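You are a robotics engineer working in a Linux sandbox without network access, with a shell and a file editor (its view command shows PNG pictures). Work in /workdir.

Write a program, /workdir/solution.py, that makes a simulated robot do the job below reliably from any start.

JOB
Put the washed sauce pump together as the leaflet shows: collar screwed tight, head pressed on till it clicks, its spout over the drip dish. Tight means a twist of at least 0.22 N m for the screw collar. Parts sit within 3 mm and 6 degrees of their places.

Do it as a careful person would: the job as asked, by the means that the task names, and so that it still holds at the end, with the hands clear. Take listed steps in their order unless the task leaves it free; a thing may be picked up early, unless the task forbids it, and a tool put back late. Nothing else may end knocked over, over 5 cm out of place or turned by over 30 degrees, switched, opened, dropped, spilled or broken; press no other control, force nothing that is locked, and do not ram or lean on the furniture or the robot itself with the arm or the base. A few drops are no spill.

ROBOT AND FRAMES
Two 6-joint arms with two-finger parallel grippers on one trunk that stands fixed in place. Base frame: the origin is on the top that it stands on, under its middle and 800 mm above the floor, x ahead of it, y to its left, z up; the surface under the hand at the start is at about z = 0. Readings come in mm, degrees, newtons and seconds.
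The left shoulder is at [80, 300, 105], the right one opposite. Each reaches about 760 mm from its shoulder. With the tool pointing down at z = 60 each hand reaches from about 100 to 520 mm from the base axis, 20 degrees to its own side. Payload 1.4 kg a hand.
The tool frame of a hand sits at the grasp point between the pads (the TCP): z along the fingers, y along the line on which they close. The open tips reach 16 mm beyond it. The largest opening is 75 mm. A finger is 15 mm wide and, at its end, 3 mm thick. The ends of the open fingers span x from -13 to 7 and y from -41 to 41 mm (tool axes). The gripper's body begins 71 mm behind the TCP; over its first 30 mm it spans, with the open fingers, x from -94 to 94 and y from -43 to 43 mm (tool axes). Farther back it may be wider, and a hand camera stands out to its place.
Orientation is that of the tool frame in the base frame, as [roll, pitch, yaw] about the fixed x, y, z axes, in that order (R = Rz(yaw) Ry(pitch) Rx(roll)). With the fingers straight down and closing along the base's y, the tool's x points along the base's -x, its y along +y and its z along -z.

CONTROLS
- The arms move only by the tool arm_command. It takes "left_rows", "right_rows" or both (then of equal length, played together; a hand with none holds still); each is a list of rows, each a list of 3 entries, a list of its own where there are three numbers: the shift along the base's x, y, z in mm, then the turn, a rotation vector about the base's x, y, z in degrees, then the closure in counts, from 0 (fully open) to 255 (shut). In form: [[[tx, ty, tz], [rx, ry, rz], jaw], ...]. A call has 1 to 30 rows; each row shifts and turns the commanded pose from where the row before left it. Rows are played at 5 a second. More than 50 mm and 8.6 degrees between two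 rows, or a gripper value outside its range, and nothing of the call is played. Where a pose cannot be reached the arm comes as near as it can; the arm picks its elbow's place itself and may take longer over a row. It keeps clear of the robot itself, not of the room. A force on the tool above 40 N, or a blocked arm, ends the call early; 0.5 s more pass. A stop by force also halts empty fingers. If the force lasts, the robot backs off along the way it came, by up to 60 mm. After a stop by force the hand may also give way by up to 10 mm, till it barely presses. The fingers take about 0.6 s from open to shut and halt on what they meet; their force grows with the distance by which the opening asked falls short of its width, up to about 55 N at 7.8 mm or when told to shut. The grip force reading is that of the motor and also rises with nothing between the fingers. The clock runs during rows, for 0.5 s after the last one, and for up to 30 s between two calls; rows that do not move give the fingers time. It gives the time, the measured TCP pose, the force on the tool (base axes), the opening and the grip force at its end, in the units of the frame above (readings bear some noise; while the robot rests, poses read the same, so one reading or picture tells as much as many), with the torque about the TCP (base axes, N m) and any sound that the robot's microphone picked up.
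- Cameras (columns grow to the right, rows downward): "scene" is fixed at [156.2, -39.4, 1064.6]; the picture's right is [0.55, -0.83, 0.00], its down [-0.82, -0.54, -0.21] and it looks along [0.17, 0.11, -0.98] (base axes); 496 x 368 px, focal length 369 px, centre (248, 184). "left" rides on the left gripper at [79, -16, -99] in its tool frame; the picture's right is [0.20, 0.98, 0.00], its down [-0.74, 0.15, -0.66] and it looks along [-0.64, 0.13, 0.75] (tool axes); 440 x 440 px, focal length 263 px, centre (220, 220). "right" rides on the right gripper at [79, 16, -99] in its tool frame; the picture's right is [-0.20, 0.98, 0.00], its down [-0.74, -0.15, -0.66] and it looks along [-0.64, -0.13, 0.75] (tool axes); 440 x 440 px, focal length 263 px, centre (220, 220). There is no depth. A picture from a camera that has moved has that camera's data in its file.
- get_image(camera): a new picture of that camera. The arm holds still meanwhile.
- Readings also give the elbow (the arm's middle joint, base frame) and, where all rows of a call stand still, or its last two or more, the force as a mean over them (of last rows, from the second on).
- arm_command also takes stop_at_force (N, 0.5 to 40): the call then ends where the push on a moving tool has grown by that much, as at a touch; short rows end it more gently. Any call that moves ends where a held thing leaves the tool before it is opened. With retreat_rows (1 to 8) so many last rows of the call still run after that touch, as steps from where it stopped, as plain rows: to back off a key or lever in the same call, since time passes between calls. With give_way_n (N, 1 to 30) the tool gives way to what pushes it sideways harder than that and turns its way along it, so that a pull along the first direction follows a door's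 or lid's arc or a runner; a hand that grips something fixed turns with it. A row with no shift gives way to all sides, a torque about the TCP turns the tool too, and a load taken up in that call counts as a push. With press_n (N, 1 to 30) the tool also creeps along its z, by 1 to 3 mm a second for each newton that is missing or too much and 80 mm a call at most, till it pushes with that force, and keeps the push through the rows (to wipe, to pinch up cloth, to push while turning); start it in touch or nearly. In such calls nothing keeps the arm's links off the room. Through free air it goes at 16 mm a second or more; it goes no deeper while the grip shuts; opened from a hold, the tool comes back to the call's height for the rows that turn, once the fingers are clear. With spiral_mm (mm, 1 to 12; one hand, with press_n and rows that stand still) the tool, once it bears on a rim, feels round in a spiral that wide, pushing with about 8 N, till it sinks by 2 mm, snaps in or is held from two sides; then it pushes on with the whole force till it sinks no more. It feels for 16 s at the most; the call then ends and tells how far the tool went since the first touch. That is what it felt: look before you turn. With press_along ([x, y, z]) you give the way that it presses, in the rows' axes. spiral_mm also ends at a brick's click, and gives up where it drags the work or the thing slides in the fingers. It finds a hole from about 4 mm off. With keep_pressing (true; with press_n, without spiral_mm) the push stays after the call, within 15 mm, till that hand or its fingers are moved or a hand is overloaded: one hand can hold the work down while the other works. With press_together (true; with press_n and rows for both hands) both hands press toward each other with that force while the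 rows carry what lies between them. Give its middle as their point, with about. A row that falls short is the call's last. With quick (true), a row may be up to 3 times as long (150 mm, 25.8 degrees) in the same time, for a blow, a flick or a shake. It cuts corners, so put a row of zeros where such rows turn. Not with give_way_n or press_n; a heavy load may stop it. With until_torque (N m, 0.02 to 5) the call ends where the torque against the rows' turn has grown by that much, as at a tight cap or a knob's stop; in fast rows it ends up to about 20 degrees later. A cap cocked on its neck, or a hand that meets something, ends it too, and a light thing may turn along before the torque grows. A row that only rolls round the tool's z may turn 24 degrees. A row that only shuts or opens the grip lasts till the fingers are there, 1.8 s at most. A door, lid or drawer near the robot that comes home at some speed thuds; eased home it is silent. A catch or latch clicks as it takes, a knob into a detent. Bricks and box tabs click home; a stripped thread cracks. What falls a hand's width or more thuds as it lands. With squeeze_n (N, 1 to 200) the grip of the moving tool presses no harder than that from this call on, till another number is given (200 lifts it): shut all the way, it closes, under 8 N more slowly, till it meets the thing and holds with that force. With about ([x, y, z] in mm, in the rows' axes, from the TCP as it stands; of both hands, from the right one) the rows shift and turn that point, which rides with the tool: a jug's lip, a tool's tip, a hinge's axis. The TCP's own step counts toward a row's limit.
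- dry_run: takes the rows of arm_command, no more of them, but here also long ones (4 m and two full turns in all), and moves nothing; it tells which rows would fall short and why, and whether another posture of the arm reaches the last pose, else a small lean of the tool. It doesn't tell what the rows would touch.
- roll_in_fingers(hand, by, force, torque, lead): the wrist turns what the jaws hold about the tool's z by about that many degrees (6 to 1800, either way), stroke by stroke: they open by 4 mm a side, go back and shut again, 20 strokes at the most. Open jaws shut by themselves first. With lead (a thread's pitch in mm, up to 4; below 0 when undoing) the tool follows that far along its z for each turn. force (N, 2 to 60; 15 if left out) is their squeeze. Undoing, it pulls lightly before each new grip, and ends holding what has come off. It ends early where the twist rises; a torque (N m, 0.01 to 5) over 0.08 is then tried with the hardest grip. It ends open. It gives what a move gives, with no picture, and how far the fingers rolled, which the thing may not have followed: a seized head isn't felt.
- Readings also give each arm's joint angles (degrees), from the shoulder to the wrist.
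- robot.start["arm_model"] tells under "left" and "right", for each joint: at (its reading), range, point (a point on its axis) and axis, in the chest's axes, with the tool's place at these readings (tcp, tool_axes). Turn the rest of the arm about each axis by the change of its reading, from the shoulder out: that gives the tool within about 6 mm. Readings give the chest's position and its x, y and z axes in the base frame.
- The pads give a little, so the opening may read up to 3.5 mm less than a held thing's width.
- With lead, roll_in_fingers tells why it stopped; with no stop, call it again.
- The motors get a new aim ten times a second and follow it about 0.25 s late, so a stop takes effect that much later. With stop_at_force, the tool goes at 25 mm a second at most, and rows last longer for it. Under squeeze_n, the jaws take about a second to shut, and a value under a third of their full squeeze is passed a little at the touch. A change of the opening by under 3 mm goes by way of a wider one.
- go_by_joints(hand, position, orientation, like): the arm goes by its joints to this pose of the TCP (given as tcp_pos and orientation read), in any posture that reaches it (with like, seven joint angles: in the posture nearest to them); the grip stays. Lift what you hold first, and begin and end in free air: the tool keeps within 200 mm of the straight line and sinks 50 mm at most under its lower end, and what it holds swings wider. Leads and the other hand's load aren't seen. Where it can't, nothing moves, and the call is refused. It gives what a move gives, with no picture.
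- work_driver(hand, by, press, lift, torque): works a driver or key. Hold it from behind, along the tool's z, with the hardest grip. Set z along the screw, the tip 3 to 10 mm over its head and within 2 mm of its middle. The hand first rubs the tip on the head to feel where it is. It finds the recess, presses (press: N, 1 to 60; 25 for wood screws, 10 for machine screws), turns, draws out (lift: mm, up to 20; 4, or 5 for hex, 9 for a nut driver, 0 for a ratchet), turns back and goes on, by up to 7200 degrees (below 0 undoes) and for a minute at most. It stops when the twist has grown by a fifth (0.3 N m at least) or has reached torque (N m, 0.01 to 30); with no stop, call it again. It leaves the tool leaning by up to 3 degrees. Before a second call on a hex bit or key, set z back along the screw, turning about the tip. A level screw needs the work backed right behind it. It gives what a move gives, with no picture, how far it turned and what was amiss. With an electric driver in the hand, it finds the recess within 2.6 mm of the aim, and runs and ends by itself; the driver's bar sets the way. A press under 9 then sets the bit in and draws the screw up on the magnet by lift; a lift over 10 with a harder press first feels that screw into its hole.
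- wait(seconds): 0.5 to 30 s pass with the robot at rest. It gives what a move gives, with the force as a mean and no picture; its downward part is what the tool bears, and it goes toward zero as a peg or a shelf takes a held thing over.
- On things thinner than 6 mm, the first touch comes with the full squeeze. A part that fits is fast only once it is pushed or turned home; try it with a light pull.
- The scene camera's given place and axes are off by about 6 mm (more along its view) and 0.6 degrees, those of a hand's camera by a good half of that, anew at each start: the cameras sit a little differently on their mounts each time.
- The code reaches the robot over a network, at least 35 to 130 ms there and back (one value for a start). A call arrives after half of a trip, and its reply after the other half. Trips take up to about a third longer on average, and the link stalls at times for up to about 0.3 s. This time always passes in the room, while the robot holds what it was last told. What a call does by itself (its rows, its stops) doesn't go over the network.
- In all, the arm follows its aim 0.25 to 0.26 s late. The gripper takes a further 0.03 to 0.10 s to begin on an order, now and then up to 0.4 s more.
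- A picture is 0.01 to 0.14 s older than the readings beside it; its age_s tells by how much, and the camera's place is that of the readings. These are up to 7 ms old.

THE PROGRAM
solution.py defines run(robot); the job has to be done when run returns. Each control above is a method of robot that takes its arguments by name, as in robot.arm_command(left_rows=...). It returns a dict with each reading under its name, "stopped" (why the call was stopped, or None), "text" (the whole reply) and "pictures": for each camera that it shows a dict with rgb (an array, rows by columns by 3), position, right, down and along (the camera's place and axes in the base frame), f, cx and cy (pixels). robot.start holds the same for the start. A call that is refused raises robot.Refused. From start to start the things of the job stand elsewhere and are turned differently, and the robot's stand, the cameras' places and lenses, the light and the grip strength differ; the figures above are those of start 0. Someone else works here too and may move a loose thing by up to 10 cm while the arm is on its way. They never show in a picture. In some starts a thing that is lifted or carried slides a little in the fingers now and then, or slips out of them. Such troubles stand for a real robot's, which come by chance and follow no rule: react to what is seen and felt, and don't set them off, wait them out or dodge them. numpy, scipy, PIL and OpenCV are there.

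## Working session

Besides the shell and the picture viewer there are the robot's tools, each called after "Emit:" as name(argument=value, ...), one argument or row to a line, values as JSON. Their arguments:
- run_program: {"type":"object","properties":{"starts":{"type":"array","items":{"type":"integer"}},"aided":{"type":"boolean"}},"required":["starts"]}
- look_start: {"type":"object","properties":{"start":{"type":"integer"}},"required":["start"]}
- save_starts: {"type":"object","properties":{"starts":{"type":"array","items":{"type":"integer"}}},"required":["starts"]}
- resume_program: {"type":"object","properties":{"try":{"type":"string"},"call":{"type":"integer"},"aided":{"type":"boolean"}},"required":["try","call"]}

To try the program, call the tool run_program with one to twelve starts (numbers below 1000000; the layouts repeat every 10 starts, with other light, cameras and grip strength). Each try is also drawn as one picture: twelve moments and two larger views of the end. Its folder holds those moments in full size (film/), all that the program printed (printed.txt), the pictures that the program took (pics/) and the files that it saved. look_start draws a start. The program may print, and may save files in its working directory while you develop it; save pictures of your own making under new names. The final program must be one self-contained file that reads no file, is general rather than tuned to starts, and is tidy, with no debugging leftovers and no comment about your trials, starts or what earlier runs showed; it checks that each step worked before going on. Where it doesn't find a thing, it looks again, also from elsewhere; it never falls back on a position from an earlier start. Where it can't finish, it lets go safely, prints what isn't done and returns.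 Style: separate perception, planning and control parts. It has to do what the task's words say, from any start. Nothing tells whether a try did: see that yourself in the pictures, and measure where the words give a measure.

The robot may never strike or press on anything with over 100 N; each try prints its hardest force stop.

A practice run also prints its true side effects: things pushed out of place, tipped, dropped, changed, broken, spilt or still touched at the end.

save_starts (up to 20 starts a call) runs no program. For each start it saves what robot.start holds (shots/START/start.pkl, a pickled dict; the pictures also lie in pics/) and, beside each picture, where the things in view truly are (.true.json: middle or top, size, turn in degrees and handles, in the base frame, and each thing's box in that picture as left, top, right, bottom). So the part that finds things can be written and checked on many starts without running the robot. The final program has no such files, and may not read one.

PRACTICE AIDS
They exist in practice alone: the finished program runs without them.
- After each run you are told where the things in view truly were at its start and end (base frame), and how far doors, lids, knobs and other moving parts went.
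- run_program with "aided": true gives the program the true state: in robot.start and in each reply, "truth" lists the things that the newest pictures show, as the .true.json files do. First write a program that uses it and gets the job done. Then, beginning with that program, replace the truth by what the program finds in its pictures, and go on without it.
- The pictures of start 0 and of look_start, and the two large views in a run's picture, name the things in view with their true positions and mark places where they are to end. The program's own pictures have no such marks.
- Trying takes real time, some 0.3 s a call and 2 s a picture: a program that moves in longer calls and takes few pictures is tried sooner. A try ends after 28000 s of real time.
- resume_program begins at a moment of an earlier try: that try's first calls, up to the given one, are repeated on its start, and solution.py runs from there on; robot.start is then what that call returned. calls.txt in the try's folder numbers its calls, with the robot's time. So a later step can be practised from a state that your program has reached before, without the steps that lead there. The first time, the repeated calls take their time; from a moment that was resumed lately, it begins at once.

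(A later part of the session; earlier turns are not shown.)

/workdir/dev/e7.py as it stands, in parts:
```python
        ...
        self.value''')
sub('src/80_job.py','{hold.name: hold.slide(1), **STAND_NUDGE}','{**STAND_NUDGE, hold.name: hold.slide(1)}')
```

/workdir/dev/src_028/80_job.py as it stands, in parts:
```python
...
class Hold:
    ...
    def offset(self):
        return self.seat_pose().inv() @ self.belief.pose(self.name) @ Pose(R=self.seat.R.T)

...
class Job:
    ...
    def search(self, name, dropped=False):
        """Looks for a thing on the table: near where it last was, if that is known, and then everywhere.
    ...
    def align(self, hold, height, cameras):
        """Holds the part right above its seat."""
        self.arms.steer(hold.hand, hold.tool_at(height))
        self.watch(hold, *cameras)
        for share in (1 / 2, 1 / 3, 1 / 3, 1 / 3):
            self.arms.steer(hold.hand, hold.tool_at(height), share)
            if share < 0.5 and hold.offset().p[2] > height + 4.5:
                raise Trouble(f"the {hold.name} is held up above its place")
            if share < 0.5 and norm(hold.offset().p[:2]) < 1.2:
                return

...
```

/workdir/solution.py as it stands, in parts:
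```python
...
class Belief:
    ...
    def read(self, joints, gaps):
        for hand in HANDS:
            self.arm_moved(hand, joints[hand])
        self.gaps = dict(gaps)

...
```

```bash
cd /workdir/dev && awk '$1>=125 && $1<=190' ../runs/028_start98/trace.txt | cut -c1-200
```

```text
125  289   . l 10 at (203.9 -34.4 65.4) lag (-0.2 -0.7 0.8) (-0.3 0.0 -0.2) F (-0.2 0.2 0.1) T (-0.01 -0.01 -0.02) gap 35.9 0.0   
126  291   . l 5 at (203.9 -34.8 65.5) lag (-0.2 -1.1 0.9) (-0.5 0.0 -0.1) F (0.0 -0.7 0.9) T (0.07 0.04 0.02) gap 12.2 49.8   
126  291  lift ball 45.00
127  293   . l 11 at (202.6 -34.3 107.3) lag (-1.7 -0.6 -2.3) (-0.1 0.2 -0.1) F (0.4 -1.4 0.9) T (0.03 -0.01 0.00) gap 12.2 49.1   
127  293  -> lift None ball 
128  293  look l stan:0.60/136 dish:NO ball:NO
128  293  insert ball
128  293   bring ball barrel (0.0 0.0 4.0)(0.0 0.0)0 84 85 36
129  297    . l 13 at (293.2 -124.3 208.5) lag (-4.0 1.1 0.8) (-0.2 0.0 -0.6) F (-1.6 1.9 -1.6) T (-0.01 -0.07 -0.02) gap 12.2 49.8   
129  297   -> bring None ball@(-3.0 -1.1 103.8)(-0.2 -0.2)-0 
129  297   post_observer ball@(-3.0 -1.1 103.8)(-0.2 -0.2)-0 84 85
129  297    plan_view right ball . . .
130  300    . r 11 at (249.9 -258.6 243.1) lag (-1.7 -1.4 1.0) (-0.2 -0.3 -0.1) F (0.1 -0.2 0.4) T (0.00 0.01 -0.02) gap 74.9 0.0   
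130  300   -> post_observer [left,right] ball@(-2.9 -1.1 103.9)(-0.2 -0.2)-0 
131  300   look l stan:0.80/92 lid:0.77/135 barr:0.93/68 ball:NO
132  300   look r boar:NO stan:0.89/100 lid:0.75/126 head:0.74/66 barr:0.73/64
132  300   align ball@(-2.4 -2.6 104.2)(-0.6 -0.6)-1 92.00 [left,right]
133  303    . l 11 at (294.0 -126.2 192.5) lag (-2.2 -0.2 -4.3) (0.3 0.0 -0.2) F (-0.4 1.1 -0.2) T (0.00 -0.03 -0.01) gap 12.2 49.5   
134  303    look l stan:0.76/116 lid:0.76/131 barr:0.87/52
135  303    look r boar:NO stan:0.89/103 lid:0.78/126 head:0.74/66 barr:0.85/39
136  307    . l 11 at (296.6 -126.4 199.4) lag (0.8 -0.2 2.5) (-0.1 0.0 0.2) F (0.9 -1.1 1.1) T (0.01 0.02 0.01) gap 12.2 49.6   
137  310    . l 11 at (296.1 -125.6 202.2) lag (0.2 0.7 5.1) (-0.5 -0.1 0.1) F (-0.5 0.5 0.7) T (0.03 -0.01 0.02) gap 12.2 49.8   
137  310    !! Trouble the ball is held up above its place
137  310   !! Trouble the ball is held up above its place
137  310  !! Trouble the ball is held up above its place
137  310 recover .
137  310  lift ball@(-0.3 0.5 97.2)(-0.2 -0.4)0 10
138  312   . l 7 at (296.1 -125.5 212.8) lag (0.3 0.4 4.2) (-0.4 -0.1 0.0) F (-0.1 1.0 -1.3) T (0.00 0.00 0.01) gap 12.2 49.3   
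138  312  -> lift None ball@(-0.3 0.6 107.8)(-0.3 -0.5)0 
138  312 fit ball
138  312  insert ball@(-0.3 0.6 107.8)(-0.3 -0.5)0
138  312   bring ball@(-0.3 0.6 107.8)(-0.3 -0.5)0 barrel (0.0 0.0 4.0)(0.0 0.0)0 84 85 36
139  314    . r 11 at (265.2 -402.4 304.9) lag (-1.9 1.5 -2.1) (0.2 0.4 0.3) F (0.9 -0.6 3.2) T (0.05 0.06 0.04) gap 74.9 0.1   
140  316    . l 5 at (296.4 -125.3 211.7) lag (1.3 1.5 3.8) (-0.5 -0.1 -0.3) F (0.0 0.9 -1.4) T (0.01 -0.03 -0.07) gap 12.2 49.4   
140  316   -> bring None ball@(-0.3 1.8 106.7)(-0.2 -0.4)-0 
140  316   post_observer ball@(-0.3 1.8 106.7)(-0.2 -0.4)-0 84 85
140  316    plan_view right ball . . .
141  319    . r 11 at (250.5 -256.2 243.5) lag (-0.7 0.6 0.9) (-0.1 -0.2 -0.3) F (-0.1 -1.1 0.5) T (0.03 0.00 0.00) gap 74.9 0.0   
141  319   -> post_observer [left,right] ball@(-0.3 1.6 106.7)(-0.2 -0.4)-0 
142  319   look l stan:0.81/68 lid:0.70/129 barr:0.97/68 pist:0.80/95
143  319   look r boar:NO stan:0.93/97 lid:0.77/125 head:0.66/68 barr:0.84/64 pist:0.80/25
143  319   align ball@(0.5 1.8 107.2)(-0.3 -0.6)-0 92.00 [left,right]
144  322    . l 11 at (296.6 -126.1 198.9) lag (1.4 0.3 1.8) (-0.2 -0.2 -0.2) F (0.6 0.8 1.7) T (-0.02 0.02 -0.01) gap 12.2 50.0   
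145  322    look l stan:0.80/87 lid:0.74/133 barr:0.85/66 pist:0.76/95 ball:NO
146  322    look r boar:NO stan:0.90/97 lid:0.76/125 head:0.72/68 barr:0.82/55 pist:0.76/25
147  326    . l 11 at (295.1 -126.1 194.1) lag (-0.2 0.4 -3.0) (0.3 0.2 0.2) F (-0.4 -1.5 1.0) T (-0.01 -0.01 0.03) gap 12.2 49.7   
148  328    . l 11 at (294.6 -127.1 199.8) lag (-0.6 -0.6 2.6) (-0.4 -0.3 0.1) F (0.2 0.2 -0.3) T (-0.02 -0.01 -0.03) gap 12.2 49.8   
148  328   -> align None ball@(0.2 -0.9 94.6)(-0.0 -0.5)0 
148  328   sink ball@(0.2 -0.9 94.6)(-0.0 -0.5)0 85 87.50 4
149  330    . l 7 at (295.6 -126.9 188.7) lag (0.3 -0.6 -1.4) (-0.1 0.1 -0.0) F (0.0 -2.1 3.0) T (0.06 0.04 0.03) gap 12.2 49.4   
149  330   -> sink True ball@(0.5 -0.1 83.5)(-0.1 0.1)-0 
150  330   look l stan:0.74/111 lid:0.80/130 barr:0.80/44 pist:0.76/95
151  330   look r boar:NO stan:0.85/101 lid:0.79/125 head:0.75/68 barr:0.70/27
151  330   release ball@(0.5 -1.5 83.6)(-0.1 0.0)-0
152  333    . l 6 at (294.3 -127.9 189.8) lag (0.0 -0.7 -0.4) (-0.1 0.0 -0.0) F (0.6 -0.3 0.3) T (0.00 0.02 0.01) gap 35.9 0.0   
153  337    . l 14 at (277.6 -114.4 219.1) lag (-0.2 0.5 1.6) (-0.1 -0.1 0.2) F (-1.4 3.9 -3.8) T (-0.05 0.01 -0.03) gap 35.9 0.1   
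153  337   -> release None ball 
153  337  -> insert None ball 
153  337   truth stand [255.0, -137.0, 98.0] -88.0 0 belief off (14.1 5.8 0.8) rel (269.7 -131.3 48.8)(-0.0 -0.7)-87
153  337   truth lid [286.0, -137.0, 154.0] 91.0 0 belief off (14.4 7.4 0.4) rel (0.2 32.0 90.7)(-0.2 0.1)-0
153  337   truth barrel [286.0, -137.0, 127.0] 77.0 0 belief off (14.0 7.3 0.8) rel (0.2 -0.7 -56.0)(-0.1 -0.2)40
153  337   truth ball [286.0, -137.0, 94.0] -100.0 22
153  337   truth spring [265.0, 278.0, 68.0] 178.0 0 belief off (3.3 6.2 0.7) rel (268.3 284.2 48.7)(0.0 -0.2)-0
153  337   truth piston [458.0, -32.0, 86.0] 66.0 0 belief off (11.4 12.0 0.9) rel (469.6 -19.9 49.4)(0.2 -0.4)-0
153  337   truth dish [204.0, -139.0, 66.0] -88.0 0 belief off (13.8 4.9 -1.3) rel (-0.1 -51.8 6.5)(-0.2 0.0)-179
153  337   truth collar [194.0, 254.0, 58.0] 56.0 0 belief off (3.6 4.2 0.5) rel (197.6 258.1 48.5)(-0.4 0.1)-0
153  337   truth head [270.0, 155.0, 80.0] 0.0 1 belief off (6.4 6.0 -0.6) rel (275.4 194.7 63.4)(0.9 -0.2)2
153  337   truth board [292.0, 90.0, 66.0] -90.0 0 belief off (7.9 7.0 -0.2) rel (299.9 97.0 47.8)(-0.1 -0.0)-88
153  337 fit spring
153  337  plan_transfer spring .
153  337  -> plan_transfer [left m12.8 w18 b10 lean-36,None] 0.3s
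153  337  take spring left m12.8 w18 b10 lean-36
154  340   . r 11 at (265.2 -401.9 305.7) lag (-1.9 1.7 -1.6) (0.2 0.1 0.2) F (-0.4 -0.3 -0.7) T (0.02 0.01 0.03) gap 74.9 0.1   
155  344   . l 15 at (242.9 252.3 130.8) lag (1.2 -1.3 -0.4) (-0.1 0.1 -0.3) F (0.2 -3.4 0.9) T (0.01 0.00 0.05) gap 40.7 0.1   
156  344   look l head:NO coll:0.73/93 spri:0.62/64
157  347   . l 14 at (254.5 267.7 103.0) lag (0.3 -0.4 -1.6) (0.1 0.3 0.0) F (0.0 -0.1 -0.3) T (0.03 -0.04 0.01) gap 40.7 0.0   
158  347   look l head:0.61/57 coll:0.69/95 spri:0.66/215
159  350   . l 10 at (261.6 278.0 86.9) lag (-1.1 -0.1 0.7) (-0.0 0.0 -0.2) F (-0.2 0.9 -0.2) T (0.02 0.03 0.01) gap 40.7 0.1   
160  352   . l 5 at (262.1 278.3 86.7) lag (-0.6 0.2 0.5) (0.2 0.1 -0.1) F (-1.1 -0.2 -0.3) T (0.00 0.02 0.00) gap 17.7 40.1   
160  352  lift spring 45.00
161  355   . l 11 at (262.6 277.6 131.5) lag (-0.1 -0.4 0.3) (-0.2 -0.2 -0.1) F (0.0 -0.8 1.0) T (0.05 0.02 0.01) gap 17.7 39.9   
161  355  -> lift None spring 
162  355  look l coll:0.70/40 spri:0.62/172
162  355  insert spring
162  355   bring spring barrel (0.0 0.0 20.0)(0.0 0.0)0 68 53 36
163  360    . l 16 at (292.8 -122.8 231.2) lag (0.8 1.9 2.6) (-0.3 0.0 0.2) F (-1.0 2.7 -0.8) T (-0.01 0.02 -0.03) gap 17.7 39.5   
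163  360   -> bring None spring@(-0.6 1.2 89.8)(-0.3 -0.3)0 
163  360   post_observer spring@(-0.6 1.2 89.8)(-0.3 -0.3)0 68 53
163  360    plan_view right spring . . .
164  362    . r 11 at (251.4 -258.5 242.3) lag (0.1 -1.9 0.7) (-0.3 -0.3 -0.3) F (2.4 -0.9 3.0) T (-0.03 0.01 -0.06) gap 74.9 0.1   
164  362   -> post_observer [left,right] spring@(-0.7 1.1 89.8)(-0.3 -0.3)0 
165  362   look l stan:0.81/48 lid:0.74/127 barr:0.99/68 pist:0.76/94 spri:0.72/171
166  362   look r boar:NO stan:0.87/101 lid:0.80/126 head:0.69/68 barr:0.83/64 spri:NO
166  362   enter spring@(0.3 1.7 90.0)(-0.3 -0.8)-1 68 53 [left,right]
166  362    align spring@(0.3 1.7 90.0)(-0.3 -0.8)-1 75.00 [left,right]
167  366     . l 12 at (291.1 -124.4 213.7) lag (-1.0 -0.1 -2.9) (0.1 0.3 -0.0) F (-0.3 -0.2 -0.9) T (-0.01 -0.01 0.00) gap 17.7 39.6   
168  366     look l stan:0.76/80 lid:0.72/131 barr:0.90/51 pist:0.78/94 spri:0.69/174
169  366     look r boar:NO stan:0.88/102 lid:0.79/125 head:0.76/66 barr:0.80/49 spri:NO
170  370     . l 11 at (292.7 -123.5 219.5) lag (0.6 0.8 2.7) (-0.0 -0.2 0.0) F (-0.2 0.7 -2.0) T (0.04 0.00 0.02) gap 17.7 39.8   
171  373     . l 11 at (292.6 -125.3 221.6) lag (0.6 -0.9 4.8) (-0.4 -0.3 -0.1) F (-0.8 2.8 -2.2) T (-0.02 -0.01 0.01) gap 17.7 39.5   
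171  373     !! Trouble the spring is held up above its place
171  373    !! Trouble the spring is held up above its place
171  373   !! Trouble the spring is held up above its place
171  373  !! Trouble the spring is held up above its place
171  373 recover .
171  373  lift spring@(1.4 -0.2 79.9)(-0.0 -0.6)-0 10
172  375   . l 7 at (292.2 -123.9 228.3) lag (-0.0 0.6 -0.1) (-0.0 -0.1 -0.0) F (1.5 -2.3 1.0) T (0.01 -0.01 0.00) gap 17.7 40.1   
172  375  -> lift None spring@(-0.1 0.5 86.5)(0.1 -0.2)-0 
172  375 fit spring
172  375  insert spring@(-0.1 0.5 86.5)(0.1 -0.2)-0
172  375   bring spring@(-0.1 0.5 86.5)(0.1 -0.2)-0 barrel (0.0 0.0 20.0)(0.0 0.0)0 68 53 36
173  377    . r 11 at (264.5 -401.9 305.6) lag (-2.7 1.5 -1.8) (-0.0 0.3 0.4) F (1.1 -0.6 -0.3) T (0.02 0.01 0.01) gap 74.9 0.1   
174  379    . l 5 at (293.1 -124.0 228.3) lag (-0.2 -1.0 -0.5) (-0.0 0.1 -0.1) F (2.2 -7.3 4.8) T (0.12 -0.01 -0.01) gap 17.7 40.1   
174  379   -> bring None spring@(0.6 -0.5 86.4)(-0.1 0.0)-0 
174  379   post_observer spring@(0.6 -0.5 86.4)(-0.1 0.0)-0 68 53
174  379    plan_view right spring . . .
175  382    . r 11 at (251.4 -255.6 242.8) lag (0.2 0.7 1.0) (-0.1 -0.4 -0.2) F (0.8 -0.8 0.5) T (0.03 -0.02 -0.05) gap 74.9 0.1   
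175  382   -> post_observer [left,right] spring@(0.3 -0.4 85.1)(0.1 0.1)-0 
176  382   look l stan:0.75/67 lid:0.73/120 barr:0.99/68 spri:0.63/164
177  382   look r boar:NO stan:0.88/99 lid:0.82/125 head:0.71/68 barr:0.80/64 spri:NO
177  382   enter spring@(0.6 -1.4 85.8)(0.1 -0.2)-0 68 53 [left,right]
177  382    align spring@(0.6 -1.4 85.8)(0.1 -0.2)-0 75.00 [left,right]
178  386     . l 12 at (293.9 -123.1 217.5) lag (0.8 -0.2 1.2) (-0.2 0.0 -0.1) F (0.9 -2.4 1.5) T (0.06 -0.01 0.00) gap 17.7 39.5   
179  386     look l stan:0.77/83 lid:0.73/124 barr:0.88/57 pist:0.71/24 spri:0.56/160
180  386     look r boar:NO stan:0.87/100 lid:0.82/125 head:0.69/68 barr:0.73/64 pist:0.68/25 spri:NO
181  390     . l 11 at (292.3 -122.8 217.9) lag (-0.6 0.4 2.0) (0.1 -0.3 0.2) F (-1.5 1.9 -1.7) T (-0.05 0.01 0.05) gap 17.7 39.7   
182  392     . l 11 at (293.7 -122.9 213.1) lag (0.7 0.2 -2.8) (0.2 0.1 -0.0) F (-2.5 3.6 -2.2) T (-0.03 -0.02 0.02) gap 17.7 40.3   
182  392    -> align None spring@(0.1 0.7 72.2)(0.1 0.2)-0 
182  392    sink spring@(0.1 0.7 72.2)(0.1 0.2)-0 60 64
183  395     . l 11 at (293.9 -122.6 197.1) lag (0.8 0.5 -3.7) (0.3 0.2 0.1) F (1.0 -1.3 0.4) T (0.00 -0.02 0.04) gap 17.7 39.8   
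183  395    -> sink True spring@(-0.1 1.1 56.1)(0.1 0.3)0 
183  395   -> enter None spring@(-0.1 1.1 56.1)(0.1 0.3)0 
183  395   sink spring@(-0.1 1.1 56.1)(0.1 0.3)0 53 55.50 4
184  397    . l 7 at (293.2 -122.9 191.6) lag (0.1 0.3 -2.3) (0.1 0.2 0.1) F (0.5 -2.3 0.3) T (0.02 0.02 0.03) gap 17.7 39.3   
184  397   -> sink True spring@(-0.3 0.3 50.7)(-0.1 0.2)0 
185  397   look l stan:0.78/123 lid:0.80/128 barr:0.63/38 pist:0.74/19 spri:0.62/76
186  397   look r boar:NO stan:0.86/102 lid:0.79/125 head:0.74/68 barr:0.85/33 pist:0.68/25
186  397   release spring@(-0.1 0.3 50.9)(-0.1 0.2)0
187  400    . l 6 at (293.1 -123.0 194.4) lag (-0.1 0.4 0.4) (-0.1 0.1 0.0) F (-0.7 -1.3 0.7) T (0.02 -0.03 0.00) gap 41.7 0.1   
188  404    . l 14 at (280.1 -108.4 221.1) lag (1.3 0.1 -1.8) (0.2 -0.1 0.1) F (0.1 1.2 -0.3) T (-0.01 -0.03 -0.01) gap 41.7 0.1   
188  404   -> release None spring 
188  404  -> insert None spring 
188  404   truth stand [255.0, -137.0, 98.0] -88.0 0 belief off (14.3 5.9 0.8) rel (269.9 -131.1 48.8)(-0.0 -0.7)-87
188  404   truth lid [286.0, -137.0, 154.0] 91.0 0 belief off (14.5 7.4 0.4) rel (0.3 31.9 90.7)(-0.2 0.2)-0
188  404   truth barrel [285.0, -136.0, 127.0] 77.0 0 belief off (15.0 6.4 0.9) rel (0.2 -0.9 -56.0)(-0.2 -0.2)40
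188  404   truth ball [286.0, -137.0, 94.0] -100.0 22
188  404   truth spring [285.0, -136.0, 123.0] 84.0 0
188  404   truth piston [458.0, -32.0, 86.0] 66.0 0 belief off (11.4 12.0 0.9) rel (469.7 -19.9 49.4)(0.2 -0.4)-0
188  404   truth dish [204.0, -139.0, 66.0] -88.0 0 belief off (14.0 5.0 -1.4) rel (-0.1 -51.8 6.5)(-0.2 0.0)-179
188  404   truth collar [194.0, 254.0, 58.0] 56.0 0 belief off (3.6 4.2 0.5) rel (197.6 258.1 48.5)(-0.5 0.1)-0
188  404   truth head [270.0, 155.0, 80.0] 0.0 1 belief off (6.4 6.0 -0.6) rel (275.4 194.7 63.4)(0.9 -0.3)2
188  404   truth board [292.0, 90.0, 66.0] -90.0 0 belief off (8.0 7.0 -0.2) rel (300.0 97.0 47.8)(-0.1 -0.0)-88
188  404 fit piston
188  404  plan_transfer piston .
188  404  -> plan_transfer [right m15.5 w10 b4 lean-30,None] 0.3s
188  404  take piston right m15.5 w10 b4 lean-30
189  409   . l 21 at (268.5 309.1 389.1) lag (-1.3 -0.2 1.6) (0.0 -0.1 0.0) F (0.3 -1.8 0.3) T (-0.01 -0.02 0.03) gap 41.7 0.1   
190  412   . r 15 at (446.8 -49.2 160.8) lag (-5.0 -1.6 -0.1) (0.2 0.1 0.3) F (-0.9 -1.0 -1.0) T (0.01 0.03 0.01) gap 32.0 0.1   
```

```bash
cd /workdir/dev && awk '$1>=190 && $1<=222' ../runs/028_start94/trace.txt | grep -v " \. [lr] " | cut -c1-170 | grep -v "truth \(stand\|lid\|barrel\|ball\|spring\|dish\|board\|head\)"; echo; awk '$1>=42 && $1<=54' ../runs/028_start97/trace.txt | grep -v " \. [lr] " | cut -c1-170| grep -v "truth \(stand\|lid\|barrel\|ball\|spring\|board\|head\|piston\|collar\)"
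```

```text
190  425    -> align None piston@(-0.0 -0.4 35.3)(0.2 0.1)-0 
190  425    sink piston@(-0.0 -0.4 35.3)(0.2 0.1)-0 20 24
191  428    -> sink True piston@(-0.2 0.1 18.4)(0.4 0.3)-0 
191  428   -> enter None piston@(-0.2 0.1 18.4)(0.4 0.3)-0 
191  428   sink piston@(-0.2 0.1 18.4)(0.4 0.3)-0 -5 2.50 3
192  431   -> sink True piston@(1.8 -0.7 1.3)(-0.6 -0.7)-0 
193  431   look l stan:0.71/100 lid:NO barr:0.61/61 pist:NO
194  431   look r boar:0.83/104 stan:0.83/86 lid:0.57/126 barr:0.75/57 dish:0.81/26 pist:NO coll:0.97/69
194  431   release piston@(2.0 -0.6 0.5)(-0.5 -0.6)0
196  437   -> release None piston 
197  437   look l stan:0.74/112 lid:0.55/126 barr:0.67/61 pist:NO
198  437   look r boar:0.81/104 stan:0.82/87 lid:0.65/126 barr:0.81/57 dish:0.81/26 coll:0.97/69
198  437   !! Lost the piston is not where it was
198  437  !! Lost the piston is not where it was
198  437 recover .
200  443  inspect piston . 0.70
201  447   plan_view right piston . .
203  450   look r boar:0.72/151 lid:0.70/97 barr:0.80/60
204  454   plan_view left piston . .
206  459   look l lid:0.70/79 barr:0.77/61 pist:0.69/42
206  459  -> inspect True 
206  459 fit piston
206  459   truth piston [313.0, -140.0, 180.0] 83.0 2 belief off (-7.1 -3.9 0.7) rel (1.4 -0.7 60.4)(-0.0 -1.0)-50
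206  459   truth collar [282.0, 55.0, 64.0] 126.0 0 belief off (-5.2 -2.6 -0.1) rel (276.7 52.4 53.9)(-0.2 0.7)0
206  459 fit collar
206  459  plan_transfer collar .
206  459  -> plan_transfer [right m13.9 w52 b9 lean-30,None] 0.5s
206  459  take collar right m13.9 w52 b9 lean-30
209  470   look r boar:0.54/186 stan:0.77/53 head:0.83/87 dish:0.54/102 coll:NO
209  470   shows collar False
209  470   !! Lost the collar is not where it was
209  470  !! Lost the collar is not where it was
209  470 recover .
211  475  search collar False
211  475   tour . 150.00

 42   83  locate (339.2 89.9 48.0)(-0.0 0.0)-89 stand . False
 42   83  -> locate 1.00 (341.4 -161.3 48.7)(2.5 -0.9)-141  32.4s
 42   83  locate (339.1 89.7 48.0)(0.0 0.0)-89 lid . False
 42   83  -> locate 1.14 (406.4 145.2 55.1)(-0.0 -0.7)91  13.1s
 42   83  locate (339.0 90.0 48.1)(-0.0 0.0)-89 head . False
 42   83  -> locate 1.09 (316.0 187.7 64.8)(1.8 0.4)1  25.9s
 42   83  locate (339.0 90.0 48.0)(-0.0 0.0)-89 dish . False
 42   83  -> locate 1.19 (241.8 233.1 52.4)(-7.2 0.1)8  18.4s
 42   83  locate (339.0 90.0 48.0)(-0.0 0.0)-89 collar . False
 42   83  -> locate 1.06 (239.7 108.9 55.3)(0.1 1.1)0  2.0s
 42   83  locate (338.9 89.9 48.0)(-0.0 0.0)-89 barrel . False
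 42   83  -> locate 1.05 (461.0 -8.0 54.5)(-0.0 -0.2)0  2.1s
 42   83  locate (338.9 90.0 48.0)(-0.0 0.0)-89 spring . False
 42   83  -> locate 0.92 (226.2 -16.0 54.6)(-0.1 -0.4)0  2.0s
 42   83  locate (339.0 89.9 48.0)(-0.0 0.0)-89 piston . False
 42   83  -> locate 0.84 (520.6 148.5 50.4)(0.3 -0.5)-0  2.3s
 42   83  locate (338.9 89.9 47.9)(-0.0 0.0)-89 ball . False
 42   83  -> locate 0.97 (345.6 38.3 54.4)(-0.0 0.0)-0  2.2s
 42   83    truth dish [244.0, 232.0, 61.0] 8.0 7 belief off (-2.3 2.3 1.3) rel (241.7 233.1 52.4)(-7.2 -0.1)8
 42   83 fit dish
 42   83  plan_transfer dish .
 42   83  -> plan_transfer [left m15.3 w69 b7 lean-10,(273.9 34.9 54.0)(0.0 0.0)90] 4.9s
 42   83  take dish left m15.3 w69 b7 lean-10
 45  121   look l boar:0.72/131 lid:0.75/63 head:0.60/68 dish:NO pist:0.62/91 coll:0.57/101 spri:NO ball:0.71/21
 45  121   shows dish False
 45  121   !! Lost the dish is not where it was
 45  121  !! Lost the dish is not where it was
 45  121 recover .
 47  126  search dish False
 47  126   tour . 150.00
```

```bash
cd /workdir/dev && for s in 90 96; do echo == $s; sed -n '/ insert head/,$p' ../runs/028_start$s/trace.txt | grep -v " \. [lr] \|truth \(stand\|lid\|barrel\|ball\|spring\|dish\|board\|collar\)" | cut -c1-170; done
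```

```text
== 90
319  710  insert head
319  710   bring head stand (0.0 32.0 152.0)(0.0 0.0)0 13 0 1
320  716   -> bring None head@(-2.9 0.6 30.4)(0.0 0.3)0 
320  716   post_observer head@(-2.9 0.6 30.4)(0.0 0.3)0 13 0
320  716    plan_view right head . . .
321  719   -> post_observer [left,right] head@(-2.8 0.5 30.8)(0.1 0.2)0 
322  719   look l lid:NO head:0.71/104 pist:0.69/35 coll:0.80/64
323  719   look r boar:NO stan:0.68/41 lid:0.59/69 head:0.88/77 pist:0.87/38 coll:0.69/95
323  719   enter head@(-3.3 0.5 31.1)(-0.1 1.0)0 13 0 [left,right]
323  719    align head@(-3.3 0.5 31.1)(-0.1 1.0)0 20.00 [left,right]
325  723     UPSET stand (-0.4 -0.6 0.0) (0.1 0.5 1.7)
325  723     look l lid:0.79/43 head:0.73/104 coll:0.85/81
326  723     look r boar:0.70/46 stan:NO lid:0.83/69 head:NO coll:0.77/95
326  723     UPSET head (-1.2 0.3 -1.2) (-1.0 0.7 -0.4)
329  732    -> align None head@(0.2 0.0 20.9)(0.0 -0.2)-0 
329  732    sink head@(0.2 0.0 20.9)(0.0 -0.2)-0 5 9
332  738    -> sink False head@(1.7 0.6 9.2)(0.9 -1.0)0 
334  741    look l lid:0.79/43 head:0.72/104~(0.4 -0.5 1.5 2.5) coll:0.75/81
335  741    look r boar:0.78/46 stan:NO lid:0.84/69 head:0.89/76 coll:0.77/94
335  741    align head@(1.8 -0.3 17.1)(0.5 -1.8)-1 20.00 [left,right]
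337  744     look l lid:0.95/42 head:0.64/104 pist:0.81/36 coll:0.83/77
338  744     look r boar:0.74/46 stan:NO lid:0.87/69 head:0.87/78 pist:0.84/38 coll:0.77/95
340  751    -> align None head@(-0.6 0.8 19.3)(0.0 0.1)0 
340  751    sink head@(-0.6 0.8 19.3)(0.0 0.1)0 5 9
341  754    -> sink True head@(0.5 -0.5 8.2)(0.3 -0.3)-0 
341  754   -> enter None head@(0.5 -0.5 8.2)(0.3 -0.3)-0 
341  754   press_head head@(0.5 -0.5 8.2)(0.3 -0.3)-0 [left,right]
342  756    bear (-0.05 0.23 -4.99) => (1.50 -1.60 -1.70) (0.04 0.03 0.00)
343  759    bear (-0.09 0.45 -9.99) => (-0.90 1.20 -8.90) (-0.04 -0.02 -0.03)
344  762    bear (-0.13 0.63 -13.99) => (-1.10 1.80 -14.10) (0.02 -0.01 -0.02)
346  766    look l lid:0.91/54 head:0.78/104 pist:NO coll:0.71/94
347  766    look r boar:0.76/46 stan:NO lid:0.87/69 head:0.75/75 pist:NO coll:0.82/95
347  766   -> press_head None head@(-1.5 -0.6 0.1)(-0.5 0.6)0 
347  766   straighten head@(-1.5 -0.6 0.1)(-0.5 0.6)0 [left,right]
347  766   -> straighten None head@(-0.8 -1.6 1.6)(-0.5 0.6)0 
347  766   release head@(-0.8 -1.6 1.6)(-0.5 0.6)0
349  772   -> release None head 
350  772   look l lid:0.83/63 head:0.73/113 pist:NO coll:0.69/95
351  772   look r boar:0.77/48 stan:NO lid:0.87/69 head:0.60/109 pist:NO coll:0.84/95
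351  772  -> insert None head 
351  772   truth piston [342.0, -152.0, 179.0] 164.0 2 belief off (-5.4 -1.0 1.6) rel (-0.4 0.6 60.3)(-0.4 -0.1)0
351  772   truth head [310.0, -150.0, 217.0] -97.0 5 belief off (-7.2 0.5 1.1) rel (-0.3 30.3 153.1)(-0.6 0.8)0
351  772 aim_spout
351  772  fit head
351  772    truth piston [342.0, -152.0, 179.0] 164.0 2 belief off (-5.4 -1.0 1.6) rel (-0.4 0.6 60.3)(-0.4 -0.1)0
351  772    truth head [310.0, -150.0, 217.0] -97.0 5 belief off (-7.2 0.5 1.1) rel (-0.3 30.3 153.1)(-0.6 0.8)0
351  772  inspect head . 1.00 2
352  778   plan_view right head . .
354  780   look r boar:0.65/161 lid:0.84/61 head:0.81/109 pist:NO coll:0.65/72
355  784   plan_view left head . .
357  789   look l stan:0.79/89 lid:0.95/58 head:0.76/119 dish:0.55/174 coll:0.67/76
357  789  -> inspect True 
357  789 finish
358  794   truth piston [342.0, -152.0, 179.0] 164.0 2 belief off (-5.4 -0.2 1.6) rel (-0.5 0.6 60.4)(-0.3 -0.1)0
358  794   truth head [310.0, -150.0, 217.0] -97.0 5 belief off (-6.9 1.0 1.4) rel (-0.1 30.5 153.2)(-1.6 1.0)0
358  794 END cpu 174.477730318 MB 301
== 96
342  731  insert head
342  731   bring head stand (0.0 32.0 152.0)(0.0 0.0)0 13 0 1
343  736   -> bring None head@(-0.6 0.9 31.0)(-0.1 -0.7)0 
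343  736   post_observer head@(-0.6 0.9 31.0)(-0.1 -0.7)0 13 0
343  736    plan_view left head . . .
344  739   -> post_observer [right,left] head@(-0.6 0.9 31.0)(-0.1 -0.7)0 
345  739   look r boar:0.82/83 lid:0.66/44 head:0.85/104 pist:0.83/35 coll:0.61/69
346  739   look l lid:0.95/39 head:0.75/81 pist:NO coll:0.86/85
346  739   enter head@(-0.4 0.1 31.1)(0.1 -0.3)1 13 0 [right,left]
346  739    align head@(-0.4 0.1 31.1)(0.1 -0.3)1 20.00 [right,left]
348  743     look r boar:0.79/76 lid:0.80/46 head:0.83/104 pist:0.97/36 coll:0.63/81
349  743     look l lid:0.97/39 head:0.72/80 pist:NO coll:0.85/84
351  748    -> align None head@(-0.1 1.1 20.2)(-0.2 0.1)-0 
351  748    sink head@(-0.1 1.1 20.2)(-0.2 0.1)-0 5 9
354  755    -> sink False head@(-1.9 2.7 11.9)(2.0 1.4)-0 
356  757    look r boar:0.77/75 lid:0.94/47 head:0.82/104 pist:0.89/36 coll:0.69/81
357  757    look l lid:0.95/40 head:0.72/81 pist:NO coll:0.87/85
357  757    align head@(-0.5 0.8 18.9)(0.1 0.1)0 20.00 [right,left]
359  760     look r boar:0.84/75 lid:0.87/47 head:0.84/104 pist:0.94/36 coll:0.68/81
360  760     look l lid:0.95/41 head:0.78/80 pist:0.63/38 coll:0.85/84
362  766    -> align None head@(0.2 0.3 19.6)(-0.0 -0.1)-0 
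362  766    sink head@(0.2 0.3 19.6)(-0.0 -0.1)-0 5 9
363  769    -> sink True head@(-0.3 0.3 8.9)(0.4 0.1)-0 
363  769   -> enter None head@(-0.3 0.3 8.9)(0.4 0.1)-0 
363  769   press_head head@(-0.3 0.3 8.9)(0.4 0.1)-0 [right,left]
364  772    bear (0.01 -0.01 -5.00) => (-0.70 -0.70 -6.60) (0.05 -0.05 0.06)
365  774    bear (0.02 -0.03 -10.00) => (-1.10 -0.50 -9.00) (-0.02 -0.01 -0.06)
366  777    bear (0.02 -0.04 -14.00) => (-0.10 -1.10 -9.50) (-0.02 0.06 0.01)
368  780    look r boar:0.68/60 lid:0.92/53 head:0.89/104 coll:0.66/95
369  780    look l lid:0.98/41 head:0.75/80 pist:NO coll:0.79/85
369  780   -> press_head None head@(0.8 -1.5 -0.0)(-0.7 -0.7)0 
369  780   straighten head@(0.8 -1.5 -0.0)(-0.7 -0.7)0 [right,left]
369  780   -> straighten None head@(0.1 1.5 0.9)(-0.7 -0.7)0 
369  780   release head@(0.1 1.5 0.9)(-0.7 -0.7)0
371  786   -> release None head 
372  786   look r boar:NO lid:0.80/55 head:0.88/109 coll:0.65/95
373  786   look l lid:1.00/40 head:0.65/113 pist:NO coll:0.79/85
373  786  -> insert None head 
373  786   truth piston [284.0, -131.0, 180.0] 57.0 0 belief off (-0.2 -1.4 1.1) rel (0.6 0.3 60.1)(-0.2 0.5)-0
373  786   truth head [251.0, -131.0, 218.0] -90.0 2 belief off (-1.5 -2.1 0.2) rel (0.2 33.6 152.7)(-0.6 -0.3)0
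373  786 aim_spout
373  786  fit head
373  786    truth piston [284.0, -131.0, 180.0] 57.0 0 belief off (-0.2 -1.4 1.1) rel (0.6 0.3 60.1)(-0.2 0.5)-0
373  786    truth head [251.0, -131.0, 218.0] -90.0 2 belief off (-1.5 -2.1 0.2) rel (0.2 33.6 152.7)(-0.6 -0.3)0
373  786  inspect head . 1.00 2
374  790   plan_view right head . .
376  792   look r boar:0.90/110 lid:0.97/59 head:0.83/103 pist:NO coll:0.73/74
377  796   plan_view left head . .
379  801   look l lid:0.80/46 head:0.77/117 pist:NO coll:0.71/56
379  801  -> inspect True 
379  801 finish
380  806   truth piston [284.0, -131.0, 180.0] 57.0 0 belief off (-0.3 -1.5 1.1) rel (0.6 0.3 60.1)(-0.2 0.4)-0
380  806   truth head [251.0, -131.0, 218.0] -90.0 2 belief off (-2.1 -2.3 0.3) rel (0.3 33.0 152.7)(-0.6 -0.4)0
380  806 END cpu 151.955632168 MB 290
```

```bash
cd /workdir/dev && python3 - <<'E'
p='src/80_job.py';s=open(p).read()
a='''            if share < 0.5 and hold.offset().p[2] > height + 4.5:
'''
b='''            if share < 0.5 and hold.over_stem and hold.offset().p[2] > height + 4.5:
'''
assert a in s;s=s.replace(a,b);open(p,'w').write(s)
E
sh build.sh 0; python3 fake.py 3; sh build.sh final; cd ..; awk 'length>120' solution.py | wc -l; python3 -m pyflakes solution.py 2>&1 | head; python3 - <<'E'
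import ast,re,collections
s=open('/workdir/solution.py').read();t=ast.parse(s)
words=collections.Counter(re.findall(r'[A-Za-z_]\w*',s))
names=set()
for n in ast.walk(t):
    if isinstance(n,(ast.FunctionDef,ast.ClassDef)):names.add(n.name)
    if isinstance(n,ast.Name) and isinstance(n.ctx,ast.Store):names.add(n.id)
    if isinstance(n,ast.alias):names.add(n.asname or n.name)
print('once only:',[n for n in names if words[n]==1])
print([l.strip() for l in s.split('\n') if re.search(r'open\(|print\(|truth|pickle|\bstart \d|trial|run \d',l)])
E
sed -n 1,40p solution.py; md5sum solution.py
```

```text
3 t 540 pics 115 calls 291 cpu 31
0
python3.13: No module named pyflakes
once only: ['__getitem__', '__call__', '__matmul__', '__len__']
['def footprint(cloud):', 'cloud = Pose(np.zeros((ROUND, 3)), spin(2, HEADINGS))(footprint(attitude(SHAPES[name].cloud)))', 'print(f"Stopped: {trouble}. Not done: {\', \'.join(step[0] for step in steps)}.")']
"""Puts the sauce pump together: dish, lid, barrel, ball, spring, piston, collar, head.

Lengths are in mm and angles in radians, unless a name or a comment says degrees.
"""
import copy
from contextlib import suppress
from dataclasses import dataclass
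from functools import cached_property, lru_cache

import cv2
import numpy as np
from scipy.interpolate import interp1d
from scipy.sparse.csgraph import dijkstra
from scipy.spatial import ConvexHull
from scipy.spatial.distance import cdist
from scipy.spatial.transform import Rotation

cv2.setNumThreads(1)
rad, norm = np.radians, np.linalg.norm
UP = np.array([0.0, 0.0, 1.0])
HANDS = ("left", "right")


class Trouble(Exception):
    """A step did not work out."""


# =====================================================================================
# Geometry
# =====================================================================================

def spin(axis, angle):
    """Rotation matrices about the x (0), y (1) or z (2) axis."""
    angle = np.asarray(angle, float)
    i, j = (axis + 1) % 3, (axis + 2) % 3
    R = np.zeros(angle.shape + (3, 3))
    R[..., axis, axis] = 1
    R[..., i, i] = R[..., j, j] = np.cos(angle)
    R[..., j, i] = np.sin(angle)
    R[..., i, j] = -R[..., j, i]
c81037de387f6eca93aea63c71db1768  solution.py
```

```bash
cd /workdir/dev && cp -r src src_029; cat ends.py
```

```text
"""ends.py: reads 'start stand(x y z yaw) lid piston dish collar head' lines and prints offsets in the stand's frame."""
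import sys,numpy as np
for l in sys.stdin:
    v=[float(x) for x in l.split()];s,(st,lid,dish,col,head)=v[0],np.reshape(v[1:],(5,4));a=np.radians(st[3]);R=np.array([[np.cos(a),-np.sin(a),0],[np.sin(a),np.cos(a),0],[0,0,1]])
    f=lambda p,q,o:np.round((p[:3]-q[:3])@R-o,1)
    print(int(s),'lid',f(lid,st,(0,32,56)),'dish',f(dish,st,(0,-52.4,-32)),'collar',f(col,lid,(0,0,12)),'head',f(head,lid,(0,-33.5,65)),'turn',(head[3]-st[3]+180)%360-180)
```

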